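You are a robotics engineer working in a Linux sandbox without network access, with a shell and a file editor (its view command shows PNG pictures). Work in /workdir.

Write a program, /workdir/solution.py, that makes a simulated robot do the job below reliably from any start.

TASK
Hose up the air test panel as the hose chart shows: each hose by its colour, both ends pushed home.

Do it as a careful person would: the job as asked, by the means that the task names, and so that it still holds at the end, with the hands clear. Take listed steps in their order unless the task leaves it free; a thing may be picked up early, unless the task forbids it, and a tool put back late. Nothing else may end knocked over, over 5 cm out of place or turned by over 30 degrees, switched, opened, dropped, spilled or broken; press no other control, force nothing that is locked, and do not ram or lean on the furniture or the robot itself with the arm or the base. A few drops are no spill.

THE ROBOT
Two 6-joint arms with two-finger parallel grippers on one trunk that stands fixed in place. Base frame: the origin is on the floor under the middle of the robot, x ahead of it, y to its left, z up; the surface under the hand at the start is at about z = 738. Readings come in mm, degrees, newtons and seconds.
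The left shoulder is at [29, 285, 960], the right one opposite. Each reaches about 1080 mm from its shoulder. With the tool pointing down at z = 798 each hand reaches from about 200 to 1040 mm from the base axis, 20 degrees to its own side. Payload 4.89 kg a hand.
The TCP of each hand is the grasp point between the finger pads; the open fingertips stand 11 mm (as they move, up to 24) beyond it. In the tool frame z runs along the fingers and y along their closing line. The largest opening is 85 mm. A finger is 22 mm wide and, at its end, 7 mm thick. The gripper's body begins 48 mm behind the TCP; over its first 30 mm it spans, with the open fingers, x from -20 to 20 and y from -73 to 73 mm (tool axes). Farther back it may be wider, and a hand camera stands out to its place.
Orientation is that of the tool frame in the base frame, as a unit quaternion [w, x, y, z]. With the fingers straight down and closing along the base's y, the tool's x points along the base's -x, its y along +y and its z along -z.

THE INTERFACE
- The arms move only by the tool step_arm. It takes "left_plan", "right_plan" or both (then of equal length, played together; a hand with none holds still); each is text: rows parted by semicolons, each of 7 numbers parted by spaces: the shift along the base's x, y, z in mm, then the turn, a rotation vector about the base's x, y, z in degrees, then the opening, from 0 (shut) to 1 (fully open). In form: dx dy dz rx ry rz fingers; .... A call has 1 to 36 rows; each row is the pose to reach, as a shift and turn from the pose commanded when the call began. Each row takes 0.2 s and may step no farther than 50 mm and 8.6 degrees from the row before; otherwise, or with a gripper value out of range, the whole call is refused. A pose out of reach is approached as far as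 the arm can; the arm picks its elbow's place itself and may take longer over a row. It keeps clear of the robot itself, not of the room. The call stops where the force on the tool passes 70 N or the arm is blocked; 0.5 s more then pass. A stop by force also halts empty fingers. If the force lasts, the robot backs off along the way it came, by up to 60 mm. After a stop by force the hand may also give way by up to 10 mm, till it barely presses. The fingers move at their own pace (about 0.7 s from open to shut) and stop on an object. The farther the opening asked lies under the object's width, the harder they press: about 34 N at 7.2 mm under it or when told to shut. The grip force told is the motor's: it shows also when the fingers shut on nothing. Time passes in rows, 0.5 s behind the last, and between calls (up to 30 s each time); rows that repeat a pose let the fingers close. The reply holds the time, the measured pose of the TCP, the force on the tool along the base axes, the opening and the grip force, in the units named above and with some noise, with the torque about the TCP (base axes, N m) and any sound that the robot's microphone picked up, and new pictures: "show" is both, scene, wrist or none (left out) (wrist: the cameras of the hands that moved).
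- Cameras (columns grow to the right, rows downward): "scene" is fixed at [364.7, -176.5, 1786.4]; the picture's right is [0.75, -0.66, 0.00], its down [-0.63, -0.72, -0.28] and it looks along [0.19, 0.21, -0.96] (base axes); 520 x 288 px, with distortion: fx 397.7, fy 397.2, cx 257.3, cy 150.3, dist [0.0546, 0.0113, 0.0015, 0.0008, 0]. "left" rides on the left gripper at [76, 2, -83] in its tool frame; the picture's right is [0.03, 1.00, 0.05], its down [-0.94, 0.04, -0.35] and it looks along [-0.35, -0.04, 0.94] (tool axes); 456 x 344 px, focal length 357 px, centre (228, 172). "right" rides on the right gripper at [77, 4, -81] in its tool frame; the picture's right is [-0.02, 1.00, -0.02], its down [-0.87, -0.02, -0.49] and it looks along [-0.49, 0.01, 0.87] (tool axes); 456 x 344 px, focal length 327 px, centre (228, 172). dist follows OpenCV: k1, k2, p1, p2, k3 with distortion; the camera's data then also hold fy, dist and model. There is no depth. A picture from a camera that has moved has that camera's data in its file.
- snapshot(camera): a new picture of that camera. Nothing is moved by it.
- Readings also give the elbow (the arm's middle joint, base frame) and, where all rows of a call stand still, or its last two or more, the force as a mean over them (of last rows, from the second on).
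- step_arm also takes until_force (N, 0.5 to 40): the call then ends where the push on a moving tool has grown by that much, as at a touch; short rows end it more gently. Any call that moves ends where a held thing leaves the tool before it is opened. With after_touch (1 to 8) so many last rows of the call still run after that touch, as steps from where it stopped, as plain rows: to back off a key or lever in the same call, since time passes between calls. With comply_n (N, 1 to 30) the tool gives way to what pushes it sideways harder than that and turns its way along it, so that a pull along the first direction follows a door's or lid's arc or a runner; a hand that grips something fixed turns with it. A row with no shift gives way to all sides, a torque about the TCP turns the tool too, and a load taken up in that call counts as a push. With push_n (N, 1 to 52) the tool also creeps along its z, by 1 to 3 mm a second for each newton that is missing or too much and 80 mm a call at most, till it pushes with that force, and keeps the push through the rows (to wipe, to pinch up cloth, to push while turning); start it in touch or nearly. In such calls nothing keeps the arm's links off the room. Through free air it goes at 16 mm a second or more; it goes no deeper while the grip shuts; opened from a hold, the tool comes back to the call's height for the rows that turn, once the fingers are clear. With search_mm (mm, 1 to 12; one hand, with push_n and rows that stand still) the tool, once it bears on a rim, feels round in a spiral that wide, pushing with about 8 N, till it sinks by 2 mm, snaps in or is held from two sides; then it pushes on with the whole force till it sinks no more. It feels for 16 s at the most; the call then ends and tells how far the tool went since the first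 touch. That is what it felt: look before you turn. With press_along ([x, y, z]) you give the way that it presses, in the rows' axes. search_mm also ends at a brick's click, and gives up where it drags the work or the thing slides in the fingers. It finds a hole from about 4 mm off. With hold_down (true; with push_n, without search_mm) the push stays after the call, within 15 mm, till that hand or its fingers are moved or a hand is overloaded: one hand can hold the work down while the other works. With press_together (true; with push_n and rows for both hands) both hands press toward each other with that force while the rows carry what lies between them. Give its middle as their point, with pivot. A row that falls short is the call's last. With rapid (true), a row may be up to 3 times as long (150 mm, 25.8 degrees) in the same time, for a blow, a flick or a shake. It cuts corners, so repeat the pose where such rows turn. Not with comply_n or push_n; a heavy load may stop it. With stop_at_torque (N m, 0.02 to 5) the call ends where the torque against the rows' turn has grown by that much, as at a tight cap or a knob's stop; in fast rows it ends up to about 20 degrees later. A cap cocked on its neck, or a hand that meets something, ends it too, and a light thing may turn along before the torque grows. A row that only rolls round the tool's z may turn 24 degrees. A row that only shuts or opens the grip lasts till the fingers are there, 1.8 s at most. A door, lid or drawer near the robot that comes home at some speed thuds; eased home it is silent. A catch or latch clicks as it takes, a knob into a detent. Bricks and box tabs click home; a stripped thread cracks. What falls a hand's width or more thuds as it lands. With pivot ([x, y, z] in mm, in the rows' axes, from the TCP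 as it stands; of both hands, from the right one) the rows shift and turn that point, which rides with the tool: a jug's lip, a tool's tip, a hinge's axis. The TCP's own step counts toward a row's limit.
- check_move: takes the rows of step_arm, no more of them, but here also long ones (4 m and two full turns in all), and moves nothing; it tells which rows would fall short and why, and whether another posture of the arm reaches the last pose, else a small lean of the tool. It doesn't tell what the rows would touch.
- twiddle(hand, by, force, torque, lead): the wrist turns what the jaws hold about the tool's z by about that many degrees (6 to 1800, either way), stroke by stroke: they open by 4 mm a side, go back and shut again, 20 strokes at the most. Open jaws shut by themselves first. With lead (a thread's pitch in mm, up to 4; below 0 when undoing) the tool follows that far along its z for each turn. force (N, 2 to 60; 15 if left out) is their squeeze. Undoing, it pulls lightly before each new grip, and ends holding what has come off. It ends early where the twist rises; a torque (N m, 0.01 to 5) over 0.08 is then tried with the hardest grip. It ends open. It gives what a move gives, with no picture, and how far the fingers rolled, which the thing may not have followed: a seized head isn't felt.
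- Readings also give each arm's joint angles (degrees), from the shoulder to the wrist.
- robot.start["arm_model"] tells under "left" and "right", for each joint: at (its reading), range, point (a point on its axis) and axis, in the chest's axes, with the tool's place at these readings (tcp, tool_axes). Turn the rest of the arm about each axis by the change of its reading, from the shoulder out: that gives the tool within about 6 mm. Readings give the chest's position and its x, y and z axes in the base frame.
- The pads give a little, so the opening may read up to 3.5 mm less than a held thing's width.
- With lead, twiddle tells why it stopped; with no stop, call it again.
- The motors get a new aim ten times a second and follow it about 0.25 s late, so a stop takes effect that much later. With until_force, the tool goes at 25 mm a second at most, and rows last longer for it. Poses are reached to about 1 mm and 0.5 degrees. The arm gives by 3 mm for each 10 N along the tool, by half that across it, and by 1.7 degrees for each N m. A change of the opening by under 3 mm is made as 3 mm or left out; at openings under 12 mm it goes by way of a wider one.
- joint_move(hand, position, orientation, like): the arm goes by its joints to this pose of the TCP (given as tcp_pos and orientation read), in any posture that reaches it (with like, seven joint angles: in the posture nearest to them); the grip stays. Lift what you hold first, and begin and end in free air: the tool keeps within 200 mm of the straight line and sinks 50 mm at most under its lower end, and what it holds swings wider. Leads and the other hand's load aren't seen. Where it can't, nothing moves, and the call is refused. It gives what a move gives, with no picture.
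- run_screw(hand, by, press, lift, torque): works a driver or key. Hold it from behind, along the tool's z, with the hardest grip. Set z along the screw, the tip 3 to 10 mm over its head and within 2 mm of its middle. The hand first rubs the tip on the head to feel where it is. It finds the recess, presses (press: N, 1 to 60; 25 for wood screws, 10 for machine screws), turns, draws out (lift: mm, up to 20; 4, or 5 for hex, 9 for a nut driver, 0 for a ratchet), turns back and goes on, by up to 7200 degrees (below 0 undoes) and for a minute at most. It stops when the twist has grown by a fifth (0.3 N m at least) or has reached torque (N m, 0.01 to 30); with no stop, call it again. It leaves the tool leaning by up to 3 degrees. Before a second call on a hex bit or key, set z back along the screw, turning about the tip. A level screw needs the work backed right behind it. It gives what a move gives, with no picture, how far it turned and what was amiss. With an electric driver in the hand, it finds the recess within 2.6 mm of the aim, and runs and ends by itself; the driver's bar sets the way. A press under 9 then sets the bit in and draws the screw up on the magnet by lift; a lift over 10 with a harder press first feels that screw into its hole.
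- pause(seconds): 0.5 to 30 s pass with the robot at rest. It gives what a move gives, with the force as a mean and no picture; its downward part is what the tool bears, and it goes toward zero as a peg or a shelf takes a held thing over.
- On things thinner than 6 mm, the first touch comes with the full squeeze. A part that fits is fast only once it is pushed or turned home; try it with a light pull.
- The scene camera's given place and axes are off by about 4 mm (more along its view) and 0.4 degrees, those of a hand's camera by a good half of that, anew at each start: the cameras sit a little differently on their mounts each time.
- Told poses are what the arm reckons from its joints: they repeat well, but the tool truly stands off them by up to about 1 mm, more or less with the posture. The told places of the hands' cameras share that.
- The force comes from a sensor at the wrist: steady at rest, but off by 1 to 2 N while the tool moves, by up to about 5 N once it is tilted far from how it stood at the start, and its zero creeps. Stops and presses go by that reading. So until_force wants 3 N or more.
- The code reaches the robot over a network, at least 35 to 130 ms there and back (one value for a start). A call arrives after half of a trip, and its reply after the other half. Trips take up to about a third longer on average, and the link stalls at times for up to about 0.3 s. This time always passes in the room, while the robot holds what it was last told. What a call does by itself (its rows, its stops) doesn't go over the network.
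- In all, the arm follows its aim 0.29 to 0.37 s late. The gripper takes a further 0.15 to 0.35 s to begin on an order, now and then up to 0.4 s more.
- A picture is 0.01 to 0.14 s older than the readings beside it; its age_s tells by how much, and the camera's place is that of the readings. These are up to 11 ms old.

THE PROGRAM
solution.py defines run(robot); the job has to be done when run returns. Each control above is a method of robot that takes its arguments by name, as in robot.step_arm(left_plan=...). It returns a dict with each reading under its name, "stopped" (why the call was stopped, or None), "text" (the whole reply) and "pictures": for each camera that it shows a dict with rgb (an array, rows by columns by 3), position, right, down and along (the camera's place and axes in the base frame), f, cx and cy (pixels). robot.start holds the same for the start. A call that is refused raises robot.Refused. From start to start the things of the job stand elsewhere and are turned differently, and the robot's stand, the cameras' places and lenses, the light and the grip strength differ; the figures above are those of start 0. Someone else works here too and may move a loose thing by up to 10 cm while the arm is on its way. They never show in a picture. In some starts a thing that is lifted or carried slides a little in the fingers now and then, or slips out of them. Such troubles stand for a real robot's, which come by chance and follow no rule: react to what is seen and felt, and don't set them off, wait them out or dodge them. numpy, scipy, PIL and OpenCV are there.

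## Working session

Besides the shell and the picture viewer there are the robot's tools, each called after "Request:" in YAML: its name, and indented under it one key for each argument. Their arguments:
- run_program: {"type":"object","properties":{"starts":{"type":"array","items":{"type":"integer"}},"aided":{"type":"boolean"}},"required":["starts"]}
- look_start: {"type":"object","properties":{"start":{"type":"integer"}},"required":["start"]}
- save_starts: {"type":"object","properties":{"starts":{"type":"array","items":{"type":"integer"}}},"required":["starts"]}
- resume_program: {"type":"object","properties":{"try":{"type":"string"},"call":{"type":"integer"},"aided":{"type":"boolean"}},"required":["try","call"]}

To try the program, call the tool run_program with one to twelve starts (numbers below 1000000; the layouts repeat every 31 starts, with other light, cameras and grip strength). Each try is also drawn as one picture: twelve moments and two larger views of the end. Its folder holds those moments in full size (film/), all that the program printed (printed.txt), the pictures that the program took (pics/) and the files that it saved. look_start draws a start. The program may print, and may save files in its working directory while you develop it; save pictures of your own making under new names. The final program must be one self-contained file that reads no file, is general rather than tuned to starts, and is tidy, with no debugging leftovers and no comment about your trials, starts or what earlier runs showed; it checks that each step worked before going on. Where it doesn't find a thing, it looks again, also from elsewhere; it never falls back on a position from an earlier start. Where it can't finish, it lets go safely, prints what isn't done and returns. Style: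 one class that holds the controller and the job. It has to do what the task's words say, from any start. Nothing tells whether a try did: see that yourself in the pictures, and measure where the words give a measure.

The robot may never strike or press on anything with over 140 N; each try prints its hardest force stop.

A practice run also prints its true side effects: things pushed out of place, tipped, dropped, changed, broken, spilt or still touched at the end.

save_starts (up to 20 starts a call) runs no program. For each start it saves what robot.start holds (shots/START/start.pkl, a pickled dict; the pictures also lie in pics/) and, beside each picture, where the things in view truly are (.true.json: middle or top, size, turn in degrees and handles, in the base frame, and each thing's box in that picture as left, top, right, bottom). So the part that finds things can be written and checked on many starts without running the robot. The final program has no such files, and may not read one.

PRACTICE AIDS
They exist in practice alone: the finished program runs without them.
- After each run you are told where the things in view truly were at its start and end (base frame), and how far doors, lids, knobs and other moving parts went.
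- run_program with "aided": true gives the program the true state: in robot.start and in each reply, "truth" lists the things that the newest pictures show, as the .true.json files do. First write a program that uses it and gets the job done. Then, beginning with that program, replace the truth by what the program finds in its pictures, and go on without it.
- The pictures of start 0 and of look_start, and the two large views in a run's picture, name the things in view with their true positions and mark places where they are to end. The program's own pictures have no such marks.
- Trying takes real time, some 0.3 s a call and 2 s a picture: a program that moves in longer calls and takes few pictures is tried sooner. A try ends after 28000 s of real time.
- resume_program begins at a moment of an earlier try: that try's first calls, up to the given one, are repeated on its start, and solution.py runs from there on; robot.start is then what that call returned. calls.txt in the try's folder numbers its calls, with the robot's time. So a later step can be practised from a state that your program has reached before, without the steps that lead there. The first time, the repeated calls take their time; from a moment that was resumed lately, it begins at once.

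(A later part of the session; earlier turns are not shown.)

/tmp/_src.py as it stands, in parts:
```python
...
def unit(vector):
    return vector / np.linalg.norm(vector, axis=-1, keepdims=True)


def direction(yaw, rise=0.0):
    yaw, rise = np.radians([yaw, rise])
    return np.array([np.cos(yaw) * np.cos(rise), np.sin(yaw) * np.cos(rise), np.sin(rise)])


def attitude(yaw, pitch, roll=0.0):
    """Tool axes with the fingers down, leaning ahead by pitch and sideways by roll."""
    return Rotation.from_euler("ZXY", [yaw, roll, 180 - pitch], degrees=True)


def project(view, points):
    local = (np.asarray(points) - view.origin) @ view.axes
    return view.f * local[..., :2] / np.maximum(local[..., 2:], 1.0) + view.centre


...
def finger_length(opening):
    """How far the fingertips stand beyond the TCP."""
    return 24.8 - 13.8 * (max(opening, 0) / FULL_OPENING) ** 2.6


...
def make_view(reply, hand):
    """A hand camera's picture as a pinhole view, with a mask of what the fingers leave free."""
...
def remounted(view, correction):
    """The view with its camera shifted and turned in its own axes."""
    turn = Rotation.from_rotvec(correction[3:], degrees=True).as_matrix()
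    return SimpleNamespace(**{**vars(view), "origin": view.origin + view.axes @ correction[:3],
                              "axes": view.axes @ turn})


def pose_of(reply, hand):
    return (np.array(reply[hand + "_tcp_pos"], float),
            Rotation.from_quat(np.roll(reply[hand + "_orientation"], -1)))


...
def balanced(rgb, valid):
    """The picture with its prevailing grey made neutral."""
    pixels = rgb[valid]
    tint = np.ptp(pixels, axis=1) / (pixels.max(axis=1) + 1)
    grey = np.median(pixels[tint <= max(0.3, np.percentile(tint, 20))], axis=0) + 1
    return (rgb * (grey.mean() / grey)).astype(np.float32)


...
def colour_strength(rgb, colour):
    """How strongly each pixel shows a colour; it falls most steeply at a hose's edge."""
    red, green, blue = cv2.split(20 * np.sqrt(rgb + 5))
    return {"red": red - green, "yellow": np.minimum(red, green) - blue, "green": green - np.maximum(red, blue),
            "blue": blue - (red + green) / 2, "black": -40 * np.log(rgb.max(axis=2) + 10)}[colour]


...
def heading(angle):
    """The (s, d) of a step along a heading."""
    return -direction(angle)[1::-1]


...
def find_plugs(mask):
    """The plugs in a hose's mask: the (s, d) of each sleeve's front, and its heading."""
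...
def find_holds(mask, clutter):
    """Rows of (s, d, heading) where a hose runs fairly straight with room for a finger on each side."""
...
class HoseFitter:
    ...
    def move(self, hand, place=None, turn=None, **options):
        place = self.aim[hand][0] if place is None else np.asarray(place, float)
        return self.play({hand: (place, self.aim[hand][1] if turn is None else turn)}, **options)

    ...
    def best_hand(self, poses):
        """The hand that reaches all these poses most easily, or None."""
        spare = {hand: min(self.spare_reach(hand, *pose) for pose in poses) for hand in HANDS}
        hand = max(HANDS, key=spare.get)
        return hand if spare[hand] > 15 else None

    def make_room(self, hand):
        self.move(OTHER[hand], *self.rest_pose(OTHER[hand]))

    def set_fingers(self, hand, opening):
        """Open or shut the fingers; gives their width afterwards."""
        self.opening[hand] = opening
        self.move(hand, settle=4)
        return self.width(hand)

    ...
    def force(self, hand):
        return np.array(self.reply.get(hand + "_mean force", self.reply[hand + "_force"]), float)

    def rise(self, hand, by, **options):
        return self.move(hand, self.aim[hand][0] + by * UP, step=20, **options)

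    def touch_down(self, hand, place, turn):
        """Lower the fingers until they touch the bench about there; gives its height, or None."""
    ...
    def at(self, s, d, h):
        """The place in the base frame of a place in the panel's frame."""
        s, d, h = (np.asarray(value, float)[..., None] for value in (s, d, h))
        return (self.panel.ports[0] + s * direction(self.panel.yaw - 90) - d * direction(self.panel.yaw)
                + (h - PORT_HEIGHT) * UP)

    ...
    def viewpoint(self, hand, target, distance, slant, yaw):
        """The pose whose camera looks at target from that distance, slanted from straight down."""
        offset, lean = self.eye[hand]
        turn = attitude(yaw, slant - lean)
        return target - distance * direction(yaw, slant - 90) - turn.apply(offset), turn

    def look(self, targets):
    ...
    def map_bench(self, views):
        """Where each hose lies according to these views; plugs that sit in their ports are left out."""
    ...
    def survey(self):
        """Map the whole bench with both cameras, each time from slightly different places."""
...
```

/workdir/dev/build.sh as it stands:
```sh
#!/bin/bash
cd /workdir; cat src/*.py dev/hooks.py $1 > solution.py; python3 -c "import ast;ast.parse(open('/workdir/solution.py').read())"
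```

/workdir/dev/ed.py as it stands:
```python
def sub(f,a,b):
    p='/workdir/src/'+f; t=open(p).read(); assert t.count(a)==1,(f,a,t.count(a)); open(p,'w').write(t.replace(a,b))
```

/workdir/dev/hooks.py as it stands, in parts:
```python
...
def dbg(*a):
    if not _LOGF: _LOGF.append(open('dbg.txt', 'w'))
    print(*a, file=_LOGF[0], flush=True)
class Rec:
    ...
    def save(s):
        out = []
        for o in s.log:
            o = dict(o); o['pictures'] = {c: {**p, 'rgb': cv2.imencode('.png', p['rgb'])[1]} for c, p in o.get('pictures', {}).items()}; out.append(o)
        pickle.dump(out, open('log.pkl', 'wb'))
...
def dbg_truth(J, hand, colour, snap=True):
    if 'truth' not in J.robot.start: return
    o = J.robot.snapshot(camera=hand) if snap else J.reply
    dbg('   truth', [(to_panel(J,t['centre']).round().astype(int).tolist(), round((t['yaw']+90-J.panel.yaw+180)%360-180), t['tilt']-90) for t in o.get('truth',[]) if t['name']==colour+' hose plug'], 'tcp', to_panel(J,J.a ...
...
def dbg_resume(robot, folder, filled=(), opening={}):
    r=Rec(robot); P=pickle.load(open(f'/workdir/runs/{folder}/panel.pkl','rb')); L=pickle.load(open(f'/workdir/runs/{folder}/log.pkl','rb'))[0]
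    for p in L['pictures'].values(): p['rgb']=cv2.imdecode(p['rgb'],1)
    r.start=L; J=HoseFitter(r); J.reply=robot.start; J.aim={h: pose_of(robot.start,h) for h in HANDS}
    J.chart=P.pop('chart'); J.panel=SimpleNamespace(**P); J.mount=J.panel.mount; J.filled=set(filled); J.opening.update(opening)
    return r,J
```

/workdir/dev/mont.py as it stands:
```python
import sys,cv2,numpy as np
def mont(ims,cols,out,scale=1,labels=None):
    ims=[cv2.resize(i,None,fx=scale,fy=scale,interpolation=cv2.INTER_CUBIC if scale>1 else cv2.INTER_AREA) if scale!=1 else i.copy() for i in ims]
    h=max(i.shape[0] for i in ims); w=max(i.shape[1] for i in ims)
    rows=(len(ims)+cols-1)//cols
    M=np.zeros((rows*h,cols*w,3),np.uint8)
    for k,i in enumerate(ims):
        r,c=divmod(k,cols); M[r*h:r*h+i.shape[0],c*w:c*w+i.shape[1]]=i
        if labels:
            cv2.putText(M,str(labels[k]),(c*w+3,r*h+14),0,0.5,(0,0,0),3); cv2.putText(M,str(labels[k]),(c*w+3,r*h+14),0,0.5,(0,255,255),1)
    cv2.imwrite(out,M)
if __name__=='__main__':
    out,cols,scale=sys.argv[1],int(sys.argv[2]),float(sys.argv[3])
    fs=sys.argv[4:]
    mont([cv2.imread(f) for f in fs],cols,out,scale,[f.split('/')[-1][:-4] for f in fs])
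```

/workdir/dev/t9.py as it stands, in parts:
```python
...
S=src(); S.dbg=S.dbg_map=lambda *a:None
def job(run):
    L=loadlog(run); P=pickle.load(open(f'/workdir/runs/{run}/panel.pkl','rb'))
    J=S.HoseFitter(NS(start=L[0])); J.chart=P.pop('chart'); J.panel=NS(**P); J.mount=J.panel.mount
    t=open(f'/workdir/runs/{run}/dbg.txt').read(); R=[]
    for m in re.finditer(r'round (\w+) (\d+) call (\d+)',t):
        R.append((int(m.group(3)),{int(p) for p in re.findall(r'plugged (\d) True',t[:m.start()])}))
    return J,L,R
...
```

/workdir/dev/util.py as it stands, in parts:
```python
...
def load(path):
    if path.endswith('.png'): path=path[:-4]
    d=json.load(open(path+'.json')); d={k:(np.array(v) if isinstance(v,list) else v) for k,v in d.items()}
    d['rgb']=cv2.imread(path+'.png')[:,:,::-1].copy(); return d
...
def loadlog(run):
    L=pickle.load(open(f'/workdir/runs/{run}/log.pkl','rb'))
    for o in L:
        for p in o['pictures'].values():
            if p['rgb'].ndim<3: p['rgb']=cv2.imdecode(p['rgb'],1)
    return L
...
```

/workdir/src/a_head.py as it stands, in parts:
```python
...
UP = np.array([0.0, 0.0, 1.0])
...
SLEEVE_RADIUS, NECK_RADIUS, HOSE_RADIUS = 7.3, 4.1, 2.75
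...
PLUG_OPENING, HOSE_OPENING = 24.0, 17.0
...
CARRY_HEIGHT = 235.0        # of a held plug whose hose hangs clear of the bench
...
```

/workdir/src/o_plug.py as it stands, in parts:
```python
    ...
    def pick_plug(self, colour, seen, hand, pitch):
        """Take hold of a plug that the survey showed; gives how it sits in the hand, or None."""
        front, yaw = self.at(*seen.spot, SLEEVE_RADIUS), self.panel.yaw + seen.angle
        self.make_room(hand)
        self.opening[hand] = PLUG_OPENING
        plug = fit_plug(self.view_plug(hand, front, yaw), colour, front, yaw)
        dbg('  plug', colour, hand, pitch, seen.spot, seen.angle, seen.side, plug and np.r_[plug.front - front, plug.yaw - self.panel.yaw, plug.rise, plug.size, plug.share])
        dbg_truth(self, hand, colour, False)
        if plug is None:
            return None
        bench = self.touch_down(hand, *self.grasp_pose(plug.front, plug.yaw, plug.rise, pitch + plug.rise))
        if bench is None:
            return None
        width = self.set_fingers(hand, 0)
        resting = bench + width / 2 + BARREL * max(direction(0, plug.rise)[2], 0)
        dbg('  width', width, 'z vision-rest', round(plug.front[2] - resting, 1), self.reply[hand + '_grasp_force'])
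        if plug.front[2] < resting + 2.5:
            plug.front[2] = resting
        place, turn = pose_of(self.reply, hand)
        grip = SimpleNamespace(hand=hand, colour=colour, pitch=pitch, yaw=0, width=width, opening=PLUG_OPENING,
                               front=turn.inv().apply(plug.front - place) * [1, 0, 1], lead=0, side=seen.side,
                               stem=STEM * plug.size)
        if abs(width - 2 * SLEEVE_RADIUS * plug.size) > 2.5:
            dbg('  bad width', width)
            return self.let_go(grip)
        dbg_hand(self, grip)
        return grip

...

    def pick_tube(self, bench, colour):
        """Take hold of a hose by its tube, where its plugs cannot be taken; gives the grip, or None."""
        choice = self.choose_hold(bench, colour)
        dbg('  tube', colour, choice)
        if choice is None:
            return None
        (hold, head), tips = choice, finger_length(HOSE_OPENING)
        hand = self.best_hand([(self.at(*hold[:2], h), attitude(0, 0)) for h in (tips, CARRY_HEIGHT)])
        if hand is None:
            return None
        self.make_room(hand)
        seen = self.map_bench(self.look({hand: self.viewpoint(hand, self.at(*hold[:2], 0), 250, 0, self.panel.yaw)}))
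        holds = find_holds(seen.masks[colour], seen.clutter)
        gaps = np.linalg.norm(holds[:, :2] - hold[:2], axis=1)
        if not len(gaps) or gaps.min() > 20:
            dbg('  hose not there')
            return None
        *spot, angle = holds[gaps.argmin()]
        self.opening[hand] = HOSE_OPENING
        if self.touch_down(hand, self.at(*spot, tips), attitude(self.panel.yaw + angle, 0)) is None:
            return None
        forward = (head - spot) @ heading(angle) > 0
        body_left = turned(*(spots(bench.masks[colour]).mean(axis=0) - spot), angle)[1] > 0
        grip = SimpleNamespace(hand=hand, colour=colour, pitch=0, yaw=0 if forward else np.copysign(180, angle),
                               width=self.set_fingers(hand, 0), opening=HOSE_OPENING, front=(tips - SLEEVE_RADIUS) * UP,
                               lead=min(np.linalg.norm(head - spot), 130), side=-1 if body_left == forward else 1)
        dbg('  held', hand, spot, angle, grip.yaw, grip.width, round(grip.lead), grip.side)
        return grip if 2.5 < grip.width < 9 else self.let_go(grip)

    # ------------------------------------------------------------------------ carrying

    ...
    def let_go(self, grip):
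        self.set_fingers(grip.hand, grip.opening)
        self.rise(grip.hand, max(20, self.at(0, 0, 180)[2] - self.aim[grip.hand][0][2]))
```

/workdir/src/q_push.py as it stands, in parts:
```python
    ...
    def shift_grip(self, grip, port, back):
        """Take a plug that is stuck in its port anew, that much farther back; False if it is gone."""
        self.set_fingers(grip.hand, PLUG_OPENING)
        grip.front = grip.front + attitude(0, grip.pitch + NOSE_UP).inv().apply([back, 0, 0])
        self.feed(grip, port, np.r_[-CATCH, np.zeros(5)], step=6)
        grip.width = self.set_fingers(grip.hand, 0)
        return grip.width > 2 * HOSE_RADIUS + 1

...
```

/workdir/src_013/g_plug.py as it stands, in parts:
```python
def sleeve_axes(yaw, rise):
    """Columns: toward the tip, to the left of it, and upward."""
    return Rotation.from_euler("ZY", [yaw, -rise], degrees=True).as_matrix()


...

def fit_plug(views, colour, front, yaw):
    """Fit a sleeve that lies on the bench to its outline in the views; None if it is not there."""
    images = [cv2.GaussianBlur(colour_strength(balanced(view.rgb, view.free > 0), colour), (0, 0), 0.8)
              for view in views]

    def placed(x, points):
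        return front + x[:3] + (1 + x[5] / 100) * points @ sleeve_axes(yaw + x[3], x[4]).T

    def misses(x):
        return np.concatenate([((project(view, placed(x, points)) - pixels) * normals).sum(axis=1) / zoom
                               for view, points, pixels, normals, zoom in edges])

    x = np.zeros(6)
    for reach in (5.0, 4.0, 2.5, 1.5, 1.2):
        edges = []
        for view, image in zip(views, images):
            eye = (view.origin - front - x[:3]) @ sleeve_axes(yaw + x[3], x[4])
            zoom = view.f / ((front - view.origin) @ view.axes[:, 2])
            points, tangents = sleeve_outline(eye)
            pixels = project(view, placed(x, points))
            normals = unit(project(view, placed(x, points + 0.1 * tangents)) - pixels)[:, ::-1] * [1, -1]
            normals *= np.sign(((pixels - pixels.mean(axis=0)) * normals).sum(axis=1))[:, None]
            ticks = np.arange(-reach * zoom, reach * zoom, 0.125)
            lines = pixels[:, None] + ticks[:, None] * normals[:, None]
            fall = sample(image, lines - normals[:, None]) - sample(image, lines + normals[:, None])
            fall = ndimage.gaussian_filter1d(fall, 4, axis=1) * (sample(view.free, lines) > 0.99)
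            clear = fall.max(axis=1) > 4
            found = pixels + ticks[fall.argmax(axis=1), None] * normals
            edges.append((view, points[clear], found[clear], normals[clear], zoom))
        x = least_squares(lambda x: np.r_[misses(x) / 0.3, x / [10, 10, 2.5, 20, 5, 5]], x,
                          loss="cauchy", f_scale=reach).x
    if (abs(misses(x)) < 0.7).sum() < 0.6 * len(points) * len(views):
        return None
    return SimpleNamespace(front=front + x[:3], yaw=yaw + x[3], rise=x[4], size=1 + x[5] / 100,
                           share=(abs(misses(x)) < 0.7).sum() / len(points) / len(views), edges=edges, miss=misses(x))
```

```bash
cd /workdir/dev && cat > t13.py <<'E'
from t9 import *
import glob
D=[]
for run in sorted(glob.glob('/workdir/runs/01[36]_start*')):
    run=run.split('/')[-1]; J,L,R=job(run); last=None
    for i,o in enumerate(L):
        if 'grip' not in o: continue
        g=NS(**o['grip']); rep={**o['reply'],'pictures':o['pictures']}; p,Rr=S.pose_of(rep,g.hand)
        ts=[t for t in o.get('truth',[]) if t['name']==g.colour+' hose plug']
        if not ts: last=None; continue
        t=min(ts,key=lambda t:np.linalg.norm(p-t['centre'])); ax=Rr.apply(S.attitude(0,g.pitch).inv().apply([1,0,0]))
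        e=NS(run=run,call=i,g=g,view=S.remounted(S.make_view(rep,g.hand),J.mount[g.hand]),p=p,R=Rr,tilt=t['tilt']-90-np.degrees(np.arcsin(ax[2])),c=Rr.inv().apply(t['centre']-p))
        if last is not None and np.allclose(last.g.front,g.front): D.append((last,e))
        last=e
pickle.dump(D,open('/tmp/inhand.pkl','wb')); print(len(D),np.sort([round(b.tilt-a.tilt,1) for a,b in D]))
from mont import mont
D.sort(key=lambda x:x[0].tilt-x[1].tilt); ims=[];lab=[]
for a,b in D[:5]+[x for x in D if x[0].g.colour=='black'][:3]+D[-1:]:
    for e in (a,b):
        u,v=S.project(e.view,e.p+e.R.apply([0,0,20])).astype(int); im=np.pad(e.view.rgb,((80,80),(80,80),(0,0)))[v+10:v+150,u+30:u+130]
        ims.append(cv2.resize(im[::-1,::-1,::-1].astype('u1'),None,fx=2.2,fy=2.2,interpolation=cv2.INTER_CUBIC)); lab.append('%.1f'%e.tilt)
mont(ims,6,'/workdir/dev/a.png',1,lab)
E
python3 t13.py
```

```text
104 [-1.1 -0.8 -0.7 -0.7 -0.7 -0.6 -0.6 -0.6 -0.5 -0.5 -0.5 -0.5 -0.5 -0.4 -0.4 -0.4 -0.4 -0.4 -0.4 -0.4 -0.3 -0.3 -0.3 -0.3 -0.3 -0.3 -0.3 -0.2 -0.2 -0.2 -0.2 -0.2 -0.2 -0.1 -0.1 -0.1 -0.1 -0.1 -0.1
 -0.1 -0.1 -0.1 -0.1 -0.1 -0.1 -0.  -0.   0.   0.  -0.  -0.   0.1  0.1  0.1  0.1  0.1  0.1  0.1  0.2  0.2  0.2  0.2  0.2  0.2  0.2  0.2  0.2  0.3  0.3  0.3  0.3  0.3  0.3  0.3  0.3  0.4  0.4  0.4
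  0.4  0.4  0.4  0.4  0.5  0.5  0.5  0.6  0.6  0.6  0.6  0.6  0.6  0.6  0.7  0.9  1.5  2.   2.   2.4  2.5  2.6  3.9  4.9  5.6 12.5]
```

View /workdir/dev/a.png

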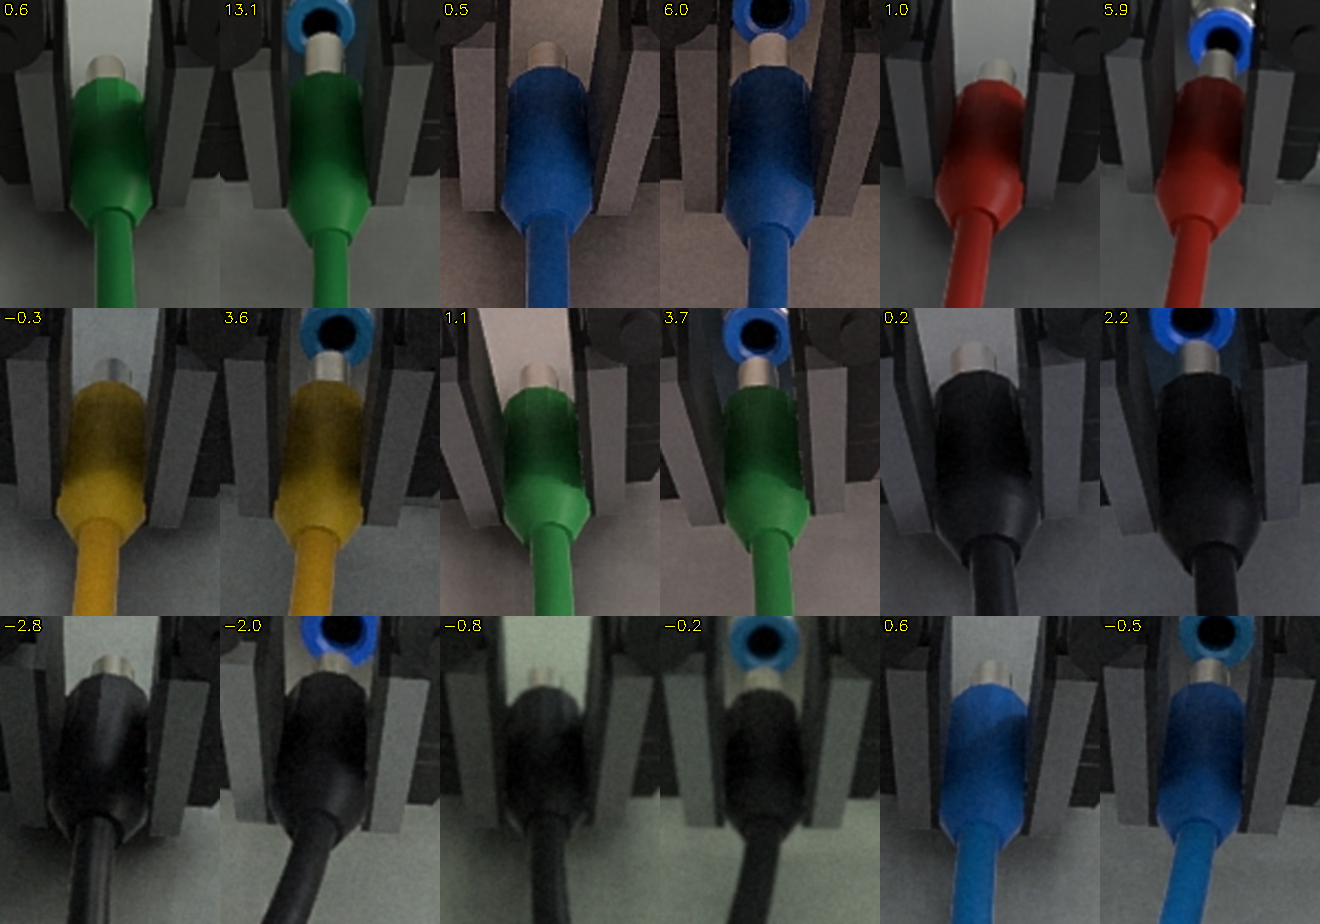

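```bash
cd /workdir/dev && python3 - <<'E'
from ed import sub
sub('g_plug.py','''def fit_plug(views, colour, front, yaw):
    """Fit a sleeve that lies on the bench to its outline in the views; None if it is not there."""''','''def fit_plug(views, colour, front, yaw, rise=0.0, size=1.0, doubt=(10, 10, 2.5, 20, 7, 5), reaches=(5, 4, 2.5, 1.5, 1.2)):
    """Fit a sleeve to its outline in the views; doubt is that of the given front, yaw, rise and size (percent)."""''')
sub('g_plug.py','(1 + x[5] / 100) * points @ sleeve_axes(yaw + x[3], x[4]).T','(size + x[5] / 100) * points @ sleeve_axes(yaw + x[3], rise + x[4]).T')
sub('g_plug.py','for reach in (5.0, 4.0, 2.5, 1.5, 1.2):','for reach in reaches:')
sub('g_plug.py','@ sleeve_axes(yaw + x[3], x[4])\n','@ sleeve_axes(yaw + x[3], rise + x[4])\n')
sub('g_plug.py','x / [10, 10, 2.5, 20, 5, 5]]','x / doubt]')
p='/workdir/src/g_plug.py'; t=open(p).read(); t=t[:t.index('    if (abs(misses(x)) < 0.7)')]+'''    return SimpleNamespace(front=front + x[:3], yaw=yaw + x[3], rise=rise + x[4], size=size + x[5] / 100,
                           share=(abs(misses(x)) < 0.7).sum() / len(points) / len(views))
'''; open(p,'w').write(t)
sub('o_plug.py','        if plug is None:\n','        if plug.share < 0.6:\n            dbg("  bad fit")\n')
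E
cat > t14.py <<'E'
from t9 import *
D=pickle.load(open('/tmp/inhand.pkl','rb'))
def meas(e,reaches=(2.5,2,1.5,1.2)):
    v=NS(**{**vars(e.view),'free':np.ones_like(e.view.free)}); g=e.g
    ax=e.R.apply(S.attitude(0,g.pitch).inv().apply([1,0,0])); yaw=np.degrees(np.arctan2(ax[1],ax[0])); rise=np.degrees(np.arcsin(ax[2])); fr=e.p+e.R.apply(g.front)
    f=S.fit_plug([v],g.colour,fr,yaw,rise,g.stem/14,(2,2,2,0.5,10,0.1),reaches)
    c=f.front-14*S.direction(f.yaw,f.rise); c0=fr-14*ax; up=S.unit(np.cross(c0-v.origin,S.direction(yaw+90)))
    return np.array([f.rise-rise,(c-c0)@up,f.share])
R=np.array([np.r_[a.tilt,b.tilt,meas(a),meas(b)] for a,b in D]); col=np.array([a.g.colour for a,b in D])
for c in S.COLOURS:
    r=R[col==c]; f=lambda x:'%.1f±%.1f max %.1f'%(x.mean(),x.std(),abs(x-x.mean()).max())
    print(c,len(r),'abs0',f(r[:,2]-r[:,0]),'| abs1',f(r[:,5]-r[:,1]),'| diff',f(r[:,5]-r[:,2]-r[:,1]+r[:,0]),'| dz',f(r[:,6]-r[:,3]),'share %.2f'%r[:,[4,7]].min())
print(R[R[:,1]-R[:,0]>1.2])
E
python3 t14.py
```

```text
red 19 abs0 2.8±3.0 max 7.3 | abs1 4.6±2.7 max 6.0 | diff 1.8±1.6 max 2.6 | dz -0.1±0.3 max 0.6 share 0.81
yellow 22 abs0 3.6±2.7 max 5.1 | abs1 4.2±2.9 max 6.1 | diff 0.6±2.0 max 5.4 | dz -0.1±0.3 max 0.7 share 0.88
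green 18 abs0 4.5±3.3 max 6.1 | abs1 4.8±3.2 max 6.8 | diff 0.2±1.5 max 3.6 | dz -0.1±0.3 max 0.7 share 0.86
blue 31 abs0 2.5±2.3 max 5.1 | abs1 3.3±2.0 max 4.9 | diff 0.8±1.9 max 4.4 | dz -0.0±0.3 max 0.7 share 0.81
black 14 abs0 2.3±2.5 max 4.6 | abs1 4.3±2.9 max 5.8 | diff 2.0±1.2 max 2.5 | dz -0.3±0.3 max 0.6 share 0.82
[[ 1.14  3.18  9.87  0.13  0.89 13.5   0.07  0.93]
 [ 1.04  5.94  0.95  0.19  0.82  9.46 -0.06  0.81]
 [ 0.17  2.18  4.25 -0.2   0.91  9.94 -0.68  0.93]
 [-0.34  3.58  5.98 -0.6   0.98 12.27 -0.93  1.  ]
 [ 0.53  3.05  4.59 -0.19  0.86 11.11 -0.61  0.95]
 [ 2.52  4.04  5.6   0.12  0.93  9.96  0.61  0.98]
 [ 0.56 13.07  3.17 -0.42  0.95 17.99 -1.04  1.  ]
 [ 0.48  6.05  4.73 -0.46  0.89  9.23 -0.77  0.96]
 [ 0.45  2.81  4.51 -0.18  0.93  5.4  -0.28  1.  ]
 [ 1.09  3.71  6.92 -0.38  0.96  9.86 -0.34  0.98]]
```

```bash
cd /workdir/dev && cat > t15.py <<'E'
from t9 import *
from scipy import ndimage
D=pickle.load(open('/tmp/inhand.pkl','rb'))
def strip(e):
    """picture resampled on the level plane through the plug's axis; rows = x from -45..18, cols = y"""
    g=e.g; A=(e.R*S.attitude(0,g.pitch).inv()).as_matrix(); x,y=np.mgrid[-52:25:0.25,-9:9.01:0.25]
    pts=e.p+e.R.apply(g.front)+np.stack([x,y,0*x],-1)*g.stem/14@A.T
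    v=e.view; return cv2.remap(S.balanced(v.rgb,v.free>0),S.project(v,pts).astype('f4'),None,cv2.INTER_CUBIC).clip(0,255),x[:,0]
def match(a,b,x,lo,hi,half=9,rng=8):
    k=np.where((x>=lo)&(x<hi))[0]; c=int((9-half)*4); t=a[k[0]:k[-1]+1,c+2:73-c-2]; r=cv2.matchTemplate(b[k[0]-rng*4:k[-1]+1+rng*4,c:73-c],t,cv2.TM_CCOEFF_NORMED).max(1)
    return r.argmax()/4-rng
def grad(im):
    im=cv2.GaussianBlur(im,(0,0),1.5); g=np.hypot(*np.gradient(im,axis=(0,1))); return (g if g.ndim<3 else np.linalg.norm(g,axis=2)).astype('f4')
def width(c,x):
    d=ndimage.gaussian_filter(c,(1.5,1.5),order=(0,1)); m=ndimage.zoom(d,(1,4),order=1); return (m[:,146:].argmin(1)+146-m[:,:146].argmax(1))/16
R=[]
for a,b in D:
    (A,x),(B,_)=strip(a),strip(b); ca,cb=[S.colour_strength(i,a.g.colour).astype('f4') for i in (A,B)]; la,lb=np.log(A+10),np.log(B+10)
    wa,wb=width(ca,x),width(cb,x); k=np.where((x>=-38)&(x<-27.5))[0]
    wsh=np.argmin([np.abs((d:=wb[k+s]-wa[k])-np.median(d).clip(-.5,.5)).mean() for s in range(-32,33)])/4-8
    R.append([b.tilt-a.tilt,match(ca,cb,x,-40,-28),match(grad(ca),grad(cb),x,-39,-28),match(grad(la),grad(lb),x,-39,-28,7),match(grad(np.sqrt(A)),grad(np.sqrt(B)),x,-39,-26,6),wsh,match(ca,cb,x,5,13,2.5,4)])
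R=np.array(R); col=np.array([a.g.colour for a,b in D])
for j in range(1,7):
    k=(R[:,j]@R[:,0])/(R[:,0]@R[:,0]); e=R[:,j]/k-R[:,0]; print(j,'mm/deg %.2f'%k,'err %.2f±%.2f max %.1f'%(e.mean(),e.std(),abs(e).max()),[ '%s %.1f±%.1f'%(c,e[col==c].mean(),e[col==c].std()) for c in S.COLOURS])
print(R[R[:,0]>1.2])
E
python3 t15.py
```

```text
1 mm/deg -0.19 err -0.90±4.68 max 41.9 ['red -0.2±2.6', 'yellow -0.4±2.5', 'green -0.9±2.0', 'blue -0.5±2.4', 'black -3.6±10.8']
2 mm/deg -0.20 err -0.50±2.11 max 5.3 ['red -0.3±2.2', 'yellow -0.2±1.9', 'green -0.9±1.8', 'blue -0.8±2.3', 'black 0.1±1.9']
3 mm/deg -0.37 err -0.22±1.50 max 5.4 ['red -0.1±1.6', 'yellow -0.7±1.6', 'green 0.2±1.2', 'blue -0.4±1.6', 'black 0.1±1.1']
4 mm/deg -0.30 err -0.21±1.69 max 5.7 ['red -0.1±2.1', 'yellow -0.9±1.7', 'green 0.2±1.4', 'blue -0.3±1.5', 'black 0.3±1.2']
5 mm/deg -0.23 err 0.69±2.57 max 7.3 ['red 0.9±2.7', 'yellow 1.2±2.6', 'green 0.5±2.4', 'blue 0.8±2.3', 'black -0.2±2.9']
6 mm/deg 0.08 err -0.26±9.21 max 51.4 ['red -1.2±9.8', 'yellow 2.6±12.4', 'green -2.9±6.3', 'blue -0.7±8.4', 'black 1.0±5.0']
[[ 2.04 -0.5  -0.5  -0.75 -1.   -0.5   0.  ]
 [ 4.9  -0.75 -0.75 -2.   -2.   -1.    0.  ]
 [ 2.01 -1.   -1.   -1.   -1.   -1.25 -0.25]
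 [ 3.92 -1.25 -1.   -0.75 -0.75 -1.25  0.25]
 [ 2.52 -1.   -1.   -1.25 -1.25 -1.25 -0.25]
 [ 1.52  0.    0.    0.    0.    0.    1.5 ]
 [12.51 -2.5  -2.5  -5.25 -3.5  -3.    1.25]
 [ 5.57 -1.5  -1.25 -1.25 -1.5  -1.25  0.5 ]
 [ 2.36 -0.75 -0.75 -0.75 -1.   -0.75  0.5 ]
 [ 2.63 -0.5  -0.25 -1.25 -1.   -0.5   0.25]]
```

```bash
cd /workdir/dev && cat > crop.py <<'E'
# crop.py run cols  start:x0:n,n,n ...
import sys; sys.path.insert(0,'/workdir/dev')
from mont import *
ims=[];lab=[]
for a in sys.argv[3:]:
    st,x,ns=a.split(':'); x=int(x)
    for n in ns.split(','): ims.append(cv2.imread(f'/workdir/runs/{sys.argv[1]}_start{st}/map{int(n):03d}.jpg')[:250,x:x+280]); lab.append(f'{st}:{n}')
mont(ims,int(sys.argv[2]),'/workdir/dev/a.png',0.9,lab)
E
python3 crop.py 016 6 6:40:7,9,11,13,15,16 7:420:15,16,17,18,20,22 9:170:19,21,23,25,26 8:330:19,20,22,26,34 8:330:13,15; python3 - <<'E'
from util import *
L=loadlog('016_start6')
for i,o in enumerate(L):
    if o.get('stopped') and 'as much as' not in o['stopped'] or 'pop' in o.get('text',''): print(i,o['stopped'],o['text'][-20:],o['left_force'],o['left_tcp_pos'],o['call'][1].get('left_plan','')[-50:],o['left_gripper_width'], L[i-1]['left_gripper_width'])
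E
grep "round" ../runs/016_start6/dbg.txt | sed -n 5,12p | cut -d' ' -f5 | tr '\n' ' '
```

```text
246 stopped in row 2 (left hand): the force on the tool passed its limit at 94 N (the readings are from after the stop); the commanded pose is now the measured one now the measured one [2.2, 0.6, -2.6] [643.6, 267.2, 913.1] -193.923 -20.423 146.101 1.880 13.426 19.112 1.000 30.7 14.7
132 167 184 199 216 233 248 253 
```

View /workdir/dev/a.png

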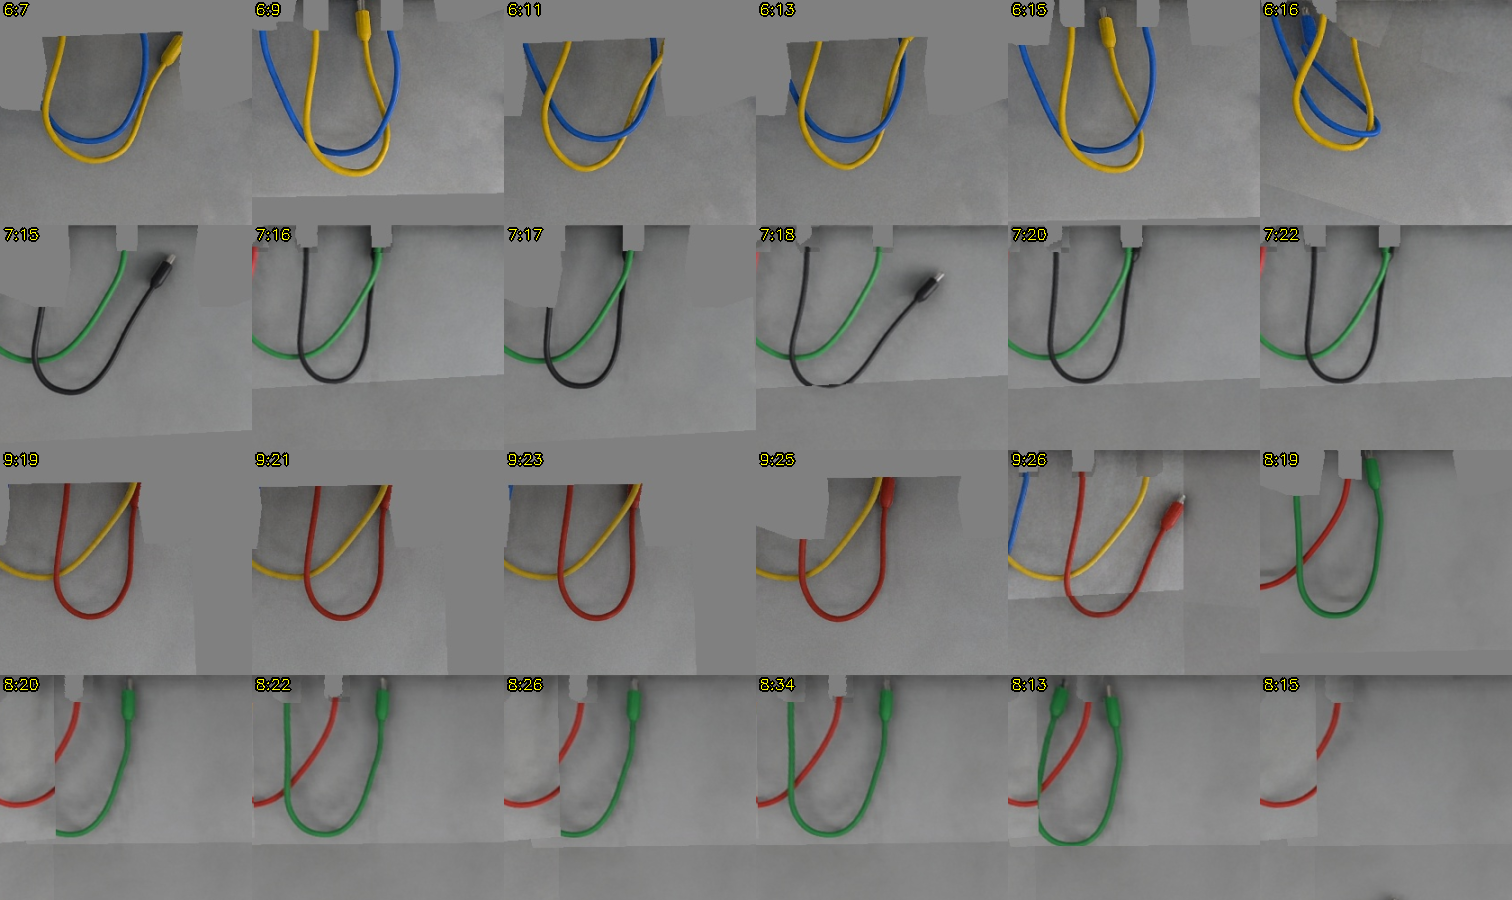

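```bash
cd /workdir/dev && python3 - <<'E'
p='/workdir/src/o_plug.py'; t=open(p).read()
a=t.index('    def pick_tube'); b=t.index('    # ------------------------------------------------------------------------ carrying')
t=t[:a]+'''    def pick_tube(self, colour, spot):
        """Look closely at a hose's tube about there and take hold of it; gives the grip, or None."""
        tips = finger_length(HOSE_OPENING)
        hand = self.best_hand([(self.at(*spot, h), attitude(0, 0)) for h in (tips, CARRY_HEIGHT)])
        if hand is None:
            return None
        self.make_room(hand)
        seen = self.map_bench(self.look({hand: self.viewpoint(hand, self.at(*spot, 0), 250, 0, self.panel.yaw)}))
        holds = find_holds(seen.masks[colour], seen.clutter)
        gaps = np.linalg.norm(holds[:, :2] - spot, axis=1)
        if not len(gaps) or gaps.min() > 25:
            dbg('  hose not there')
            return None
        spot, angle = holds[gaps.argmin(), :2], holds[gaps.argmin(), 2]
        self.opening[hand] = HOSE_OPENING
        if self.touch_down(hand, self.at(*spot, tips), attitude(self.panel.yaw + angle, 0)) is None:
            return None
        grip = SimpleNamespace(hand=hand, colour=colour, pitch=0, spot=spot, angle=angle, width=self.set_fingers(hand, 0),
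                               front=(tips - SLEEVE_RADIUS) * UP)
        dbg('  held', hand, spot, angle, grip.width)
        return grip if 2.5 < grip.width < 7.5 else self.let_go(grip)

'''+t[b:]
t=t.replace('self.set_fingers(grip.hand, grip.opening)','self.set_fingers(grip.hand, PLUG_OPENING)').replace(' opening=PLUG_OPENING,','')
open(p,'w').write(t)
E
cat > run_exp2.py <<'E'
def run(robot):
    r,J=dbg_resume(robot,FOLDER,(0,1,2))
    try:
        for k,swing in enumerate(SWINGS):
            B=J.survey(); dbg('plugs',[(p.spot,p.angle) for p in find_plugs(B.masks['yellow'])])
            H=find_holds(B.masks['yellow'],B.clutter); h=H[(H[:,:2]@direction([70,40,95][k])[:2]).argmax()]
            g=J.pick_tube('yellow',h[:2])
            if g:
                dbg_truth(J,g.hand,'yellow')
                if swing:
                    J.rise(g.hand,6); J.move(g.hand,None,attitude(J.panel.yaw+g.angle-swing,0),settle=3); dbg_truth(J,g.hand,'yellow'); J.move(g.hand,None,attitude(J.panel.yaw+g.angle,0))
                J.let_go(g)
        B=J.survey(); dbg('plugs',[(p.spot,p.angle) for p in find_plugs(B.masks['yellow'])])
    except Exception: dbg(traceback.format_exc()); print('EXC')
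    r.save()
FOLDER='016_start6'; SWINGS=(0,0,0)
E
./build.sh dev/run_exp2.py; grep "round yellow 4" ../runs/016_start11/dbg.txt | head -1
```

```text
round yellow 4 call 210 t 454.2
```

Request:
resume_program:
  try: "016_start6"
  call: 167
  aided: true

```text
start 6: the program ran to its end; ended at 455 s after 44 calls; force stops 0; side effects: none; picture: runs/017_start6/film.png
truly, at the start (base frame, mm): green air hose middle [547.0, 347.0, 755.0]; green hose plug middle [650.0, 357.0, 756.0], turned -103.0 degrees; green hose plug middle [629.0, 283.0, 756.0], turned -110.0 degrees; blue air hose middle [595.0, 267.0, 753.0]; blue hose plug middle [708.0, 254.0, 756.0], turned -117.0 degrees; blue hose plug middle [596.0, 152.0, 756.0], turned 165.0 degrees; black air hose middle [628.0, -12.0, 752.0]; black hose plug middle [649.0, 90.0, 755.0], turned -30.0 degrees; black hose plug middle [727.0, 33.0, 755.0], turned -56.0 degrees; yellow air hose middle [653.0, -66.0, 763.0]; yellow hose plug middle [747.0, -52.0, 756.0], turned -96.0 degrees; yellow hose plug middle [743.0, -73.0, 755.0], turned -76.0 degrees; red air hose middle [547.0, -91.0, 752.0]; red hose plug middle [641.0, -81.0, 755.0], turned -100.0 degrees; red hose plug middle [644.0, -102.0, 755.0], turned -82.0 degrees; black regulator bonnet middle [646.0, -319.0, 786.0], turned -62.0 degrees
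truly, at the end (base frame, mm): green air hose middle [389.0, 34.0, 752.0]; green hose plug middle [492.0, 66.0, 755.0], turned -90.0 degrees; green hose plug middle [475.0, -29.0, 756.0], turned -108.0 degrees; blue air hose middle [664.0, 310.0, 786.0]; blue hose plug middle [753.0, 382.0, 793.0], turned -87.0 degrees; blue hose plug middle [758.0, 262.0, 793.0], turned -88.0 degrees; black air hose middle [628.0, -12.0, 752.0]; black hose plug middle [649.0, 90.0, 755.0], turned -30.0 degrees; black hose plug middle [727.0, 33.0, 756.0], turned -56.0 degrees; yellow air hose middle [657.0, 297.0, 782.0]; yellow hose plug middle [755.0, 332.0, 793.0], turned -88.0 degrees; yellow hose plug middle [748.0, 254.0, 756.0], turned -99.0 degrees; red air hose middle [546.0, -93.0, 752.0]; red hose plug middle [642.0, -78.0, 756.0], turned -97.0 degrees; red hose plug middle [643.0, -105.0, 756.0], turned -82.0 degrees; black regulator bonnet middle [646.0, -319.0, 786.0], turned -62.0 degrees
```

```bash
cd /workdir/dev; grep -v map ../runs/017_start6/dbg.txt; python3 crop.py 017 7 6:70:0,1,2,3,4,5,6
```

```text
plugs [(array([171,  45]), np.int64(-36))]
  touch left 0.4 True
  held left [ 88 176] -80 6.4
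   truth [([51, 11, 46], 0, 2), ([170, 58, 9], -31, 0)] tcp [ 88. 176.  26.]
plugs []
  touch left 0.7 True
  held left [43 98] -10 2.6
   truth [([51, 11, 46], 0, 1), ([127, 21, 9], -11, -2)] tcp [43. 98. 26.]
plugs []
  touch left 0.5 True
  held left [ 41 103] -10 1.9
plugs []
```

View /workdir/dev/a.png

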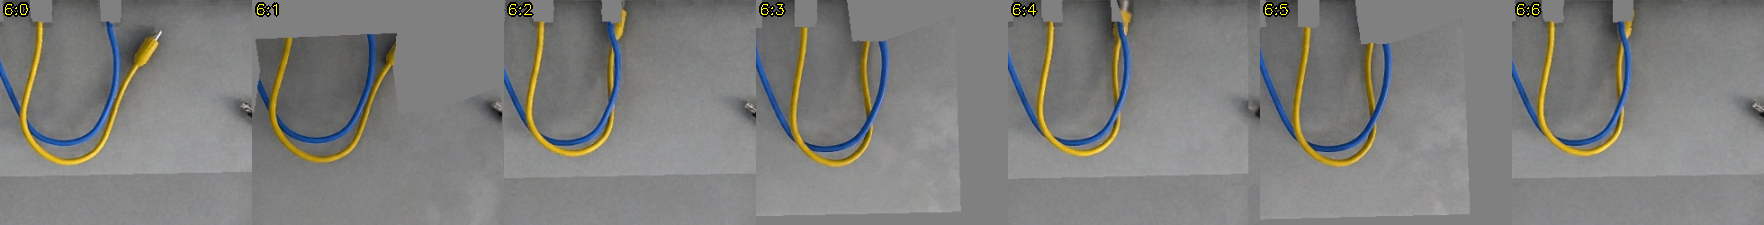

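```bash
cd /workdir/dev
cat > run_exp2.py <<'E'
def arc(a):
    """front of the free plug when the bend is opened to heading -a"""
    t=np.radians(max(180-a,1) if a<=180 else 180-a); R=120/t
    return np.array([R*(1-np.cos(t)),125+R*np.sin(t)])+118*heading(-a)
def run(robot):
    r,J=dbg_resume(robot,'016_start6',(0,1,2))
    try:
        for top in (110,160):
            B=J.survey(); P=find_plugs(B.masks['yellow']); dbg('plugs',[(p.spot,p.angle) for p in P])
            g=J.pick_plug('yellow',P[0],'left',32)
            if g:
                def go(a,h,**k):
                    T=attitude(J.panel.yaw-min(a,150),g.pitch); x=arc(a)*[1,.93]
                    ok=J.move('left',J.at(50+x[0],x[1],h)-T.apply(g.front),T,step=15,**k); dbg(a,x,ok,J.force('left'))
                J.rise('left',8)
                for a in [*range(60,top,25),top]: go(a,35)
                go(top,35,settle=8,show='scene')
                for a in range(top-25,59,-25): go(a,30)
                go(60,9)
                J.let_go(g)
        B=J.survey(); dbg('plugs',[(p.spot,p.angle) for p in find_plugs(B.masks['yellow'])])
    except Exception: dbg(traceback.format_exc()); print('EXC')
    r.save()
E
./build.sh dev/run_exp2.py
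```

```text
(no output)
```

Request:
resume_program:
  try: "016_start6"
  call: 167
  aided: true

```text
start 6: the program ran to its end; ended at 463 s after 53 calls; force stops 0; side effects: none; picture: runs/018_start6/film.png
truly, at the start (base frame, mm): green air hose middle [547.0, 347.0, 755.0]; green hose plug middle [650.0, 357.0, 756.0], turned -103.0 degrees; green hose plug middle [629.0, 283.0, 756.0], turned -110.0 degrees; blue air hose middle [595.0, 267.0, 753.0]; blue hose plug middle [708.0, 254.0, 756.0], turned -117.0 degrees; blue hose plug middle [596.0, 152.0, 756.0], turned 165.0 degrees; black air hose middle [628.0, -12.0, 752.0]; black hose plug middle [649.0, 90.0, 755.0], turned -30.0 degrees; black hose plug middle [727.0, 33.0, 755.0], turned -56.0 degrees; yellow air hose middle [653.0, -66.0, 763.0]; yellow hose plug middle [747.0, -52.0, 756.0], turned -96.0 degrees; yellow hose plug middle [743.0, -73.0, 755.0], turned -76.0 degrees; red air hose middle [547.0, -91.0, 752.0]; red hose plug middle [641.0, -81.0, 755.0], turned -100.0 degrees; red hose plug middle [644.0, -102.0, 755.0], turned -82.0 degrees; black regulator bonnet middle [646.0, -319.0, 786.0], turned -62.0 degrees
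truly, at the end (base frame, mm): green air hose middle [389.0, 34.0, 752.0]; green hose plug middle [492.0, 66.0, 755.0], turned -90.0 degrees; green hose plug middle [475.0, -29.0, 756.0], turned -108.0 degrees; blue air hose middle [664.0, 310.0, 785.0]; blue hose plug middle [753.0, 382.0, 793.0], turned -87.0 degrees; blue hose plug middle [758.0, 262.0, 793.0], turned -88.0 degrees; black air hose middle [628.0, -12.0, 752.0]; black hose plug middle [649.0, 90.0, 755.0], turned -30.0 degrees; black hose plug middle [727.0, 33.0, 756.0], turned -56.0 degrees; yellow air hose middle [646.0, 296.0, 782.0]; yellow hose plug middle [755.0, 332.0, 793.0], turned -87.0 degrees; yellow hose plug middle [711.0, 206.0, 756.0], turned -127.0 degrees; red air hose middle [546.0, -93.0, 752.0]; red hose plug middle [642.0, -78.0, 756.0], turned -97.0 degrees; red hose plug middle [643.0, -105.0, 756.0], turned -82.0 degrees; black regulator bonnet middle [646.0, -319.0, 786.0], turned -62.0 degrees
```

```bash
cd /workdir/dev; grep -v map ../runs/018_start6/dbg.txt | cut -c1-150; python3 crop.py 018 3 6:70:0,1,2
```

```text
plugs [(array([171,  44]), np.int64(-36))]
  plug yellow left 32 [171  44] -36 -1 [ -1.14   0.98  -0.47 -34.45  -2.16   0.96   1.  ]
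   truth [([51, 11, 46], 0, 2), ([165, 52, 9], -34, -1)] tcp [168.  43. 131.]
  touch left 0.7 True
  width 14.7 z vision-rest -1.2 43.0
   inhand err [-0.8   0.11 -0.03] tilt 0.8 front [-11.39   0.    30.12]
60 [188.13 107.53] True [ 0.8  0.  -1.1]
85 [196.23 173.74] True [ 1.3 -0.2 -0.7]
110 [175.51 239.62] True [ 1.2 -0.1 -1.9]
110 [175.51 239.62] True [ 1.13 -0.29 -1.72]
85 [196.23 173.74] True [ 0.7  0.1 -0.2]
60 [188.13 107.53] True [-0.1  0.9 -1.1]
60 [188.13 107.53] True [0.5 0.6 0. ]
plugs [(array([178,  51]), np.int64(-42))]
  plug yellow left 32 [178  51] -42 -1 [  0.     1.54   0.26 -37.88  -1.89   0.96   1.  ]
   truth [([51, 11, 46], 0, 1), ([172, 57, 9], -37, -1)] tcp [175.  50. 131.]
  touch left 0.5 True
  width 14.7 z vision-rest -0.3 42.6
   inhand err [-1.45 -0.22  0.13] tilt 0.8 front [-11.49   0.    30.01]
60 [188.13 107.53] True [ 0.3  0.7 -0.9]
85 [196.23 173.74] True [ 1.1  0.1 -0.7]
110 [175.51 239.62] True [ 1.4 -0.1 -1.3]
135 [128.19 294.32] True [ 1.4 -0.3 -0.9]
160 [ 61.09 328.72] True [-0.2 -1.4 -1.3]
160 [ 61.09 328.72] True [-0.01 -1.23 -1.1 ]
135 [128.19 294.32] True [ 1.1  0.2 -1. ]
110 [175.51 239.62] True [ 1.3  0.8 -0.9]
85 [196.23 173.74] True [ 0.4  0.  -0.8]
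60 [188.13 107.53] True [-0.2  0.   0.1]
60 [188.13 107.53] True [ 0.3  0.3 -0.5]
plugs [(array([182,  52]), np.int64(-42))]
```

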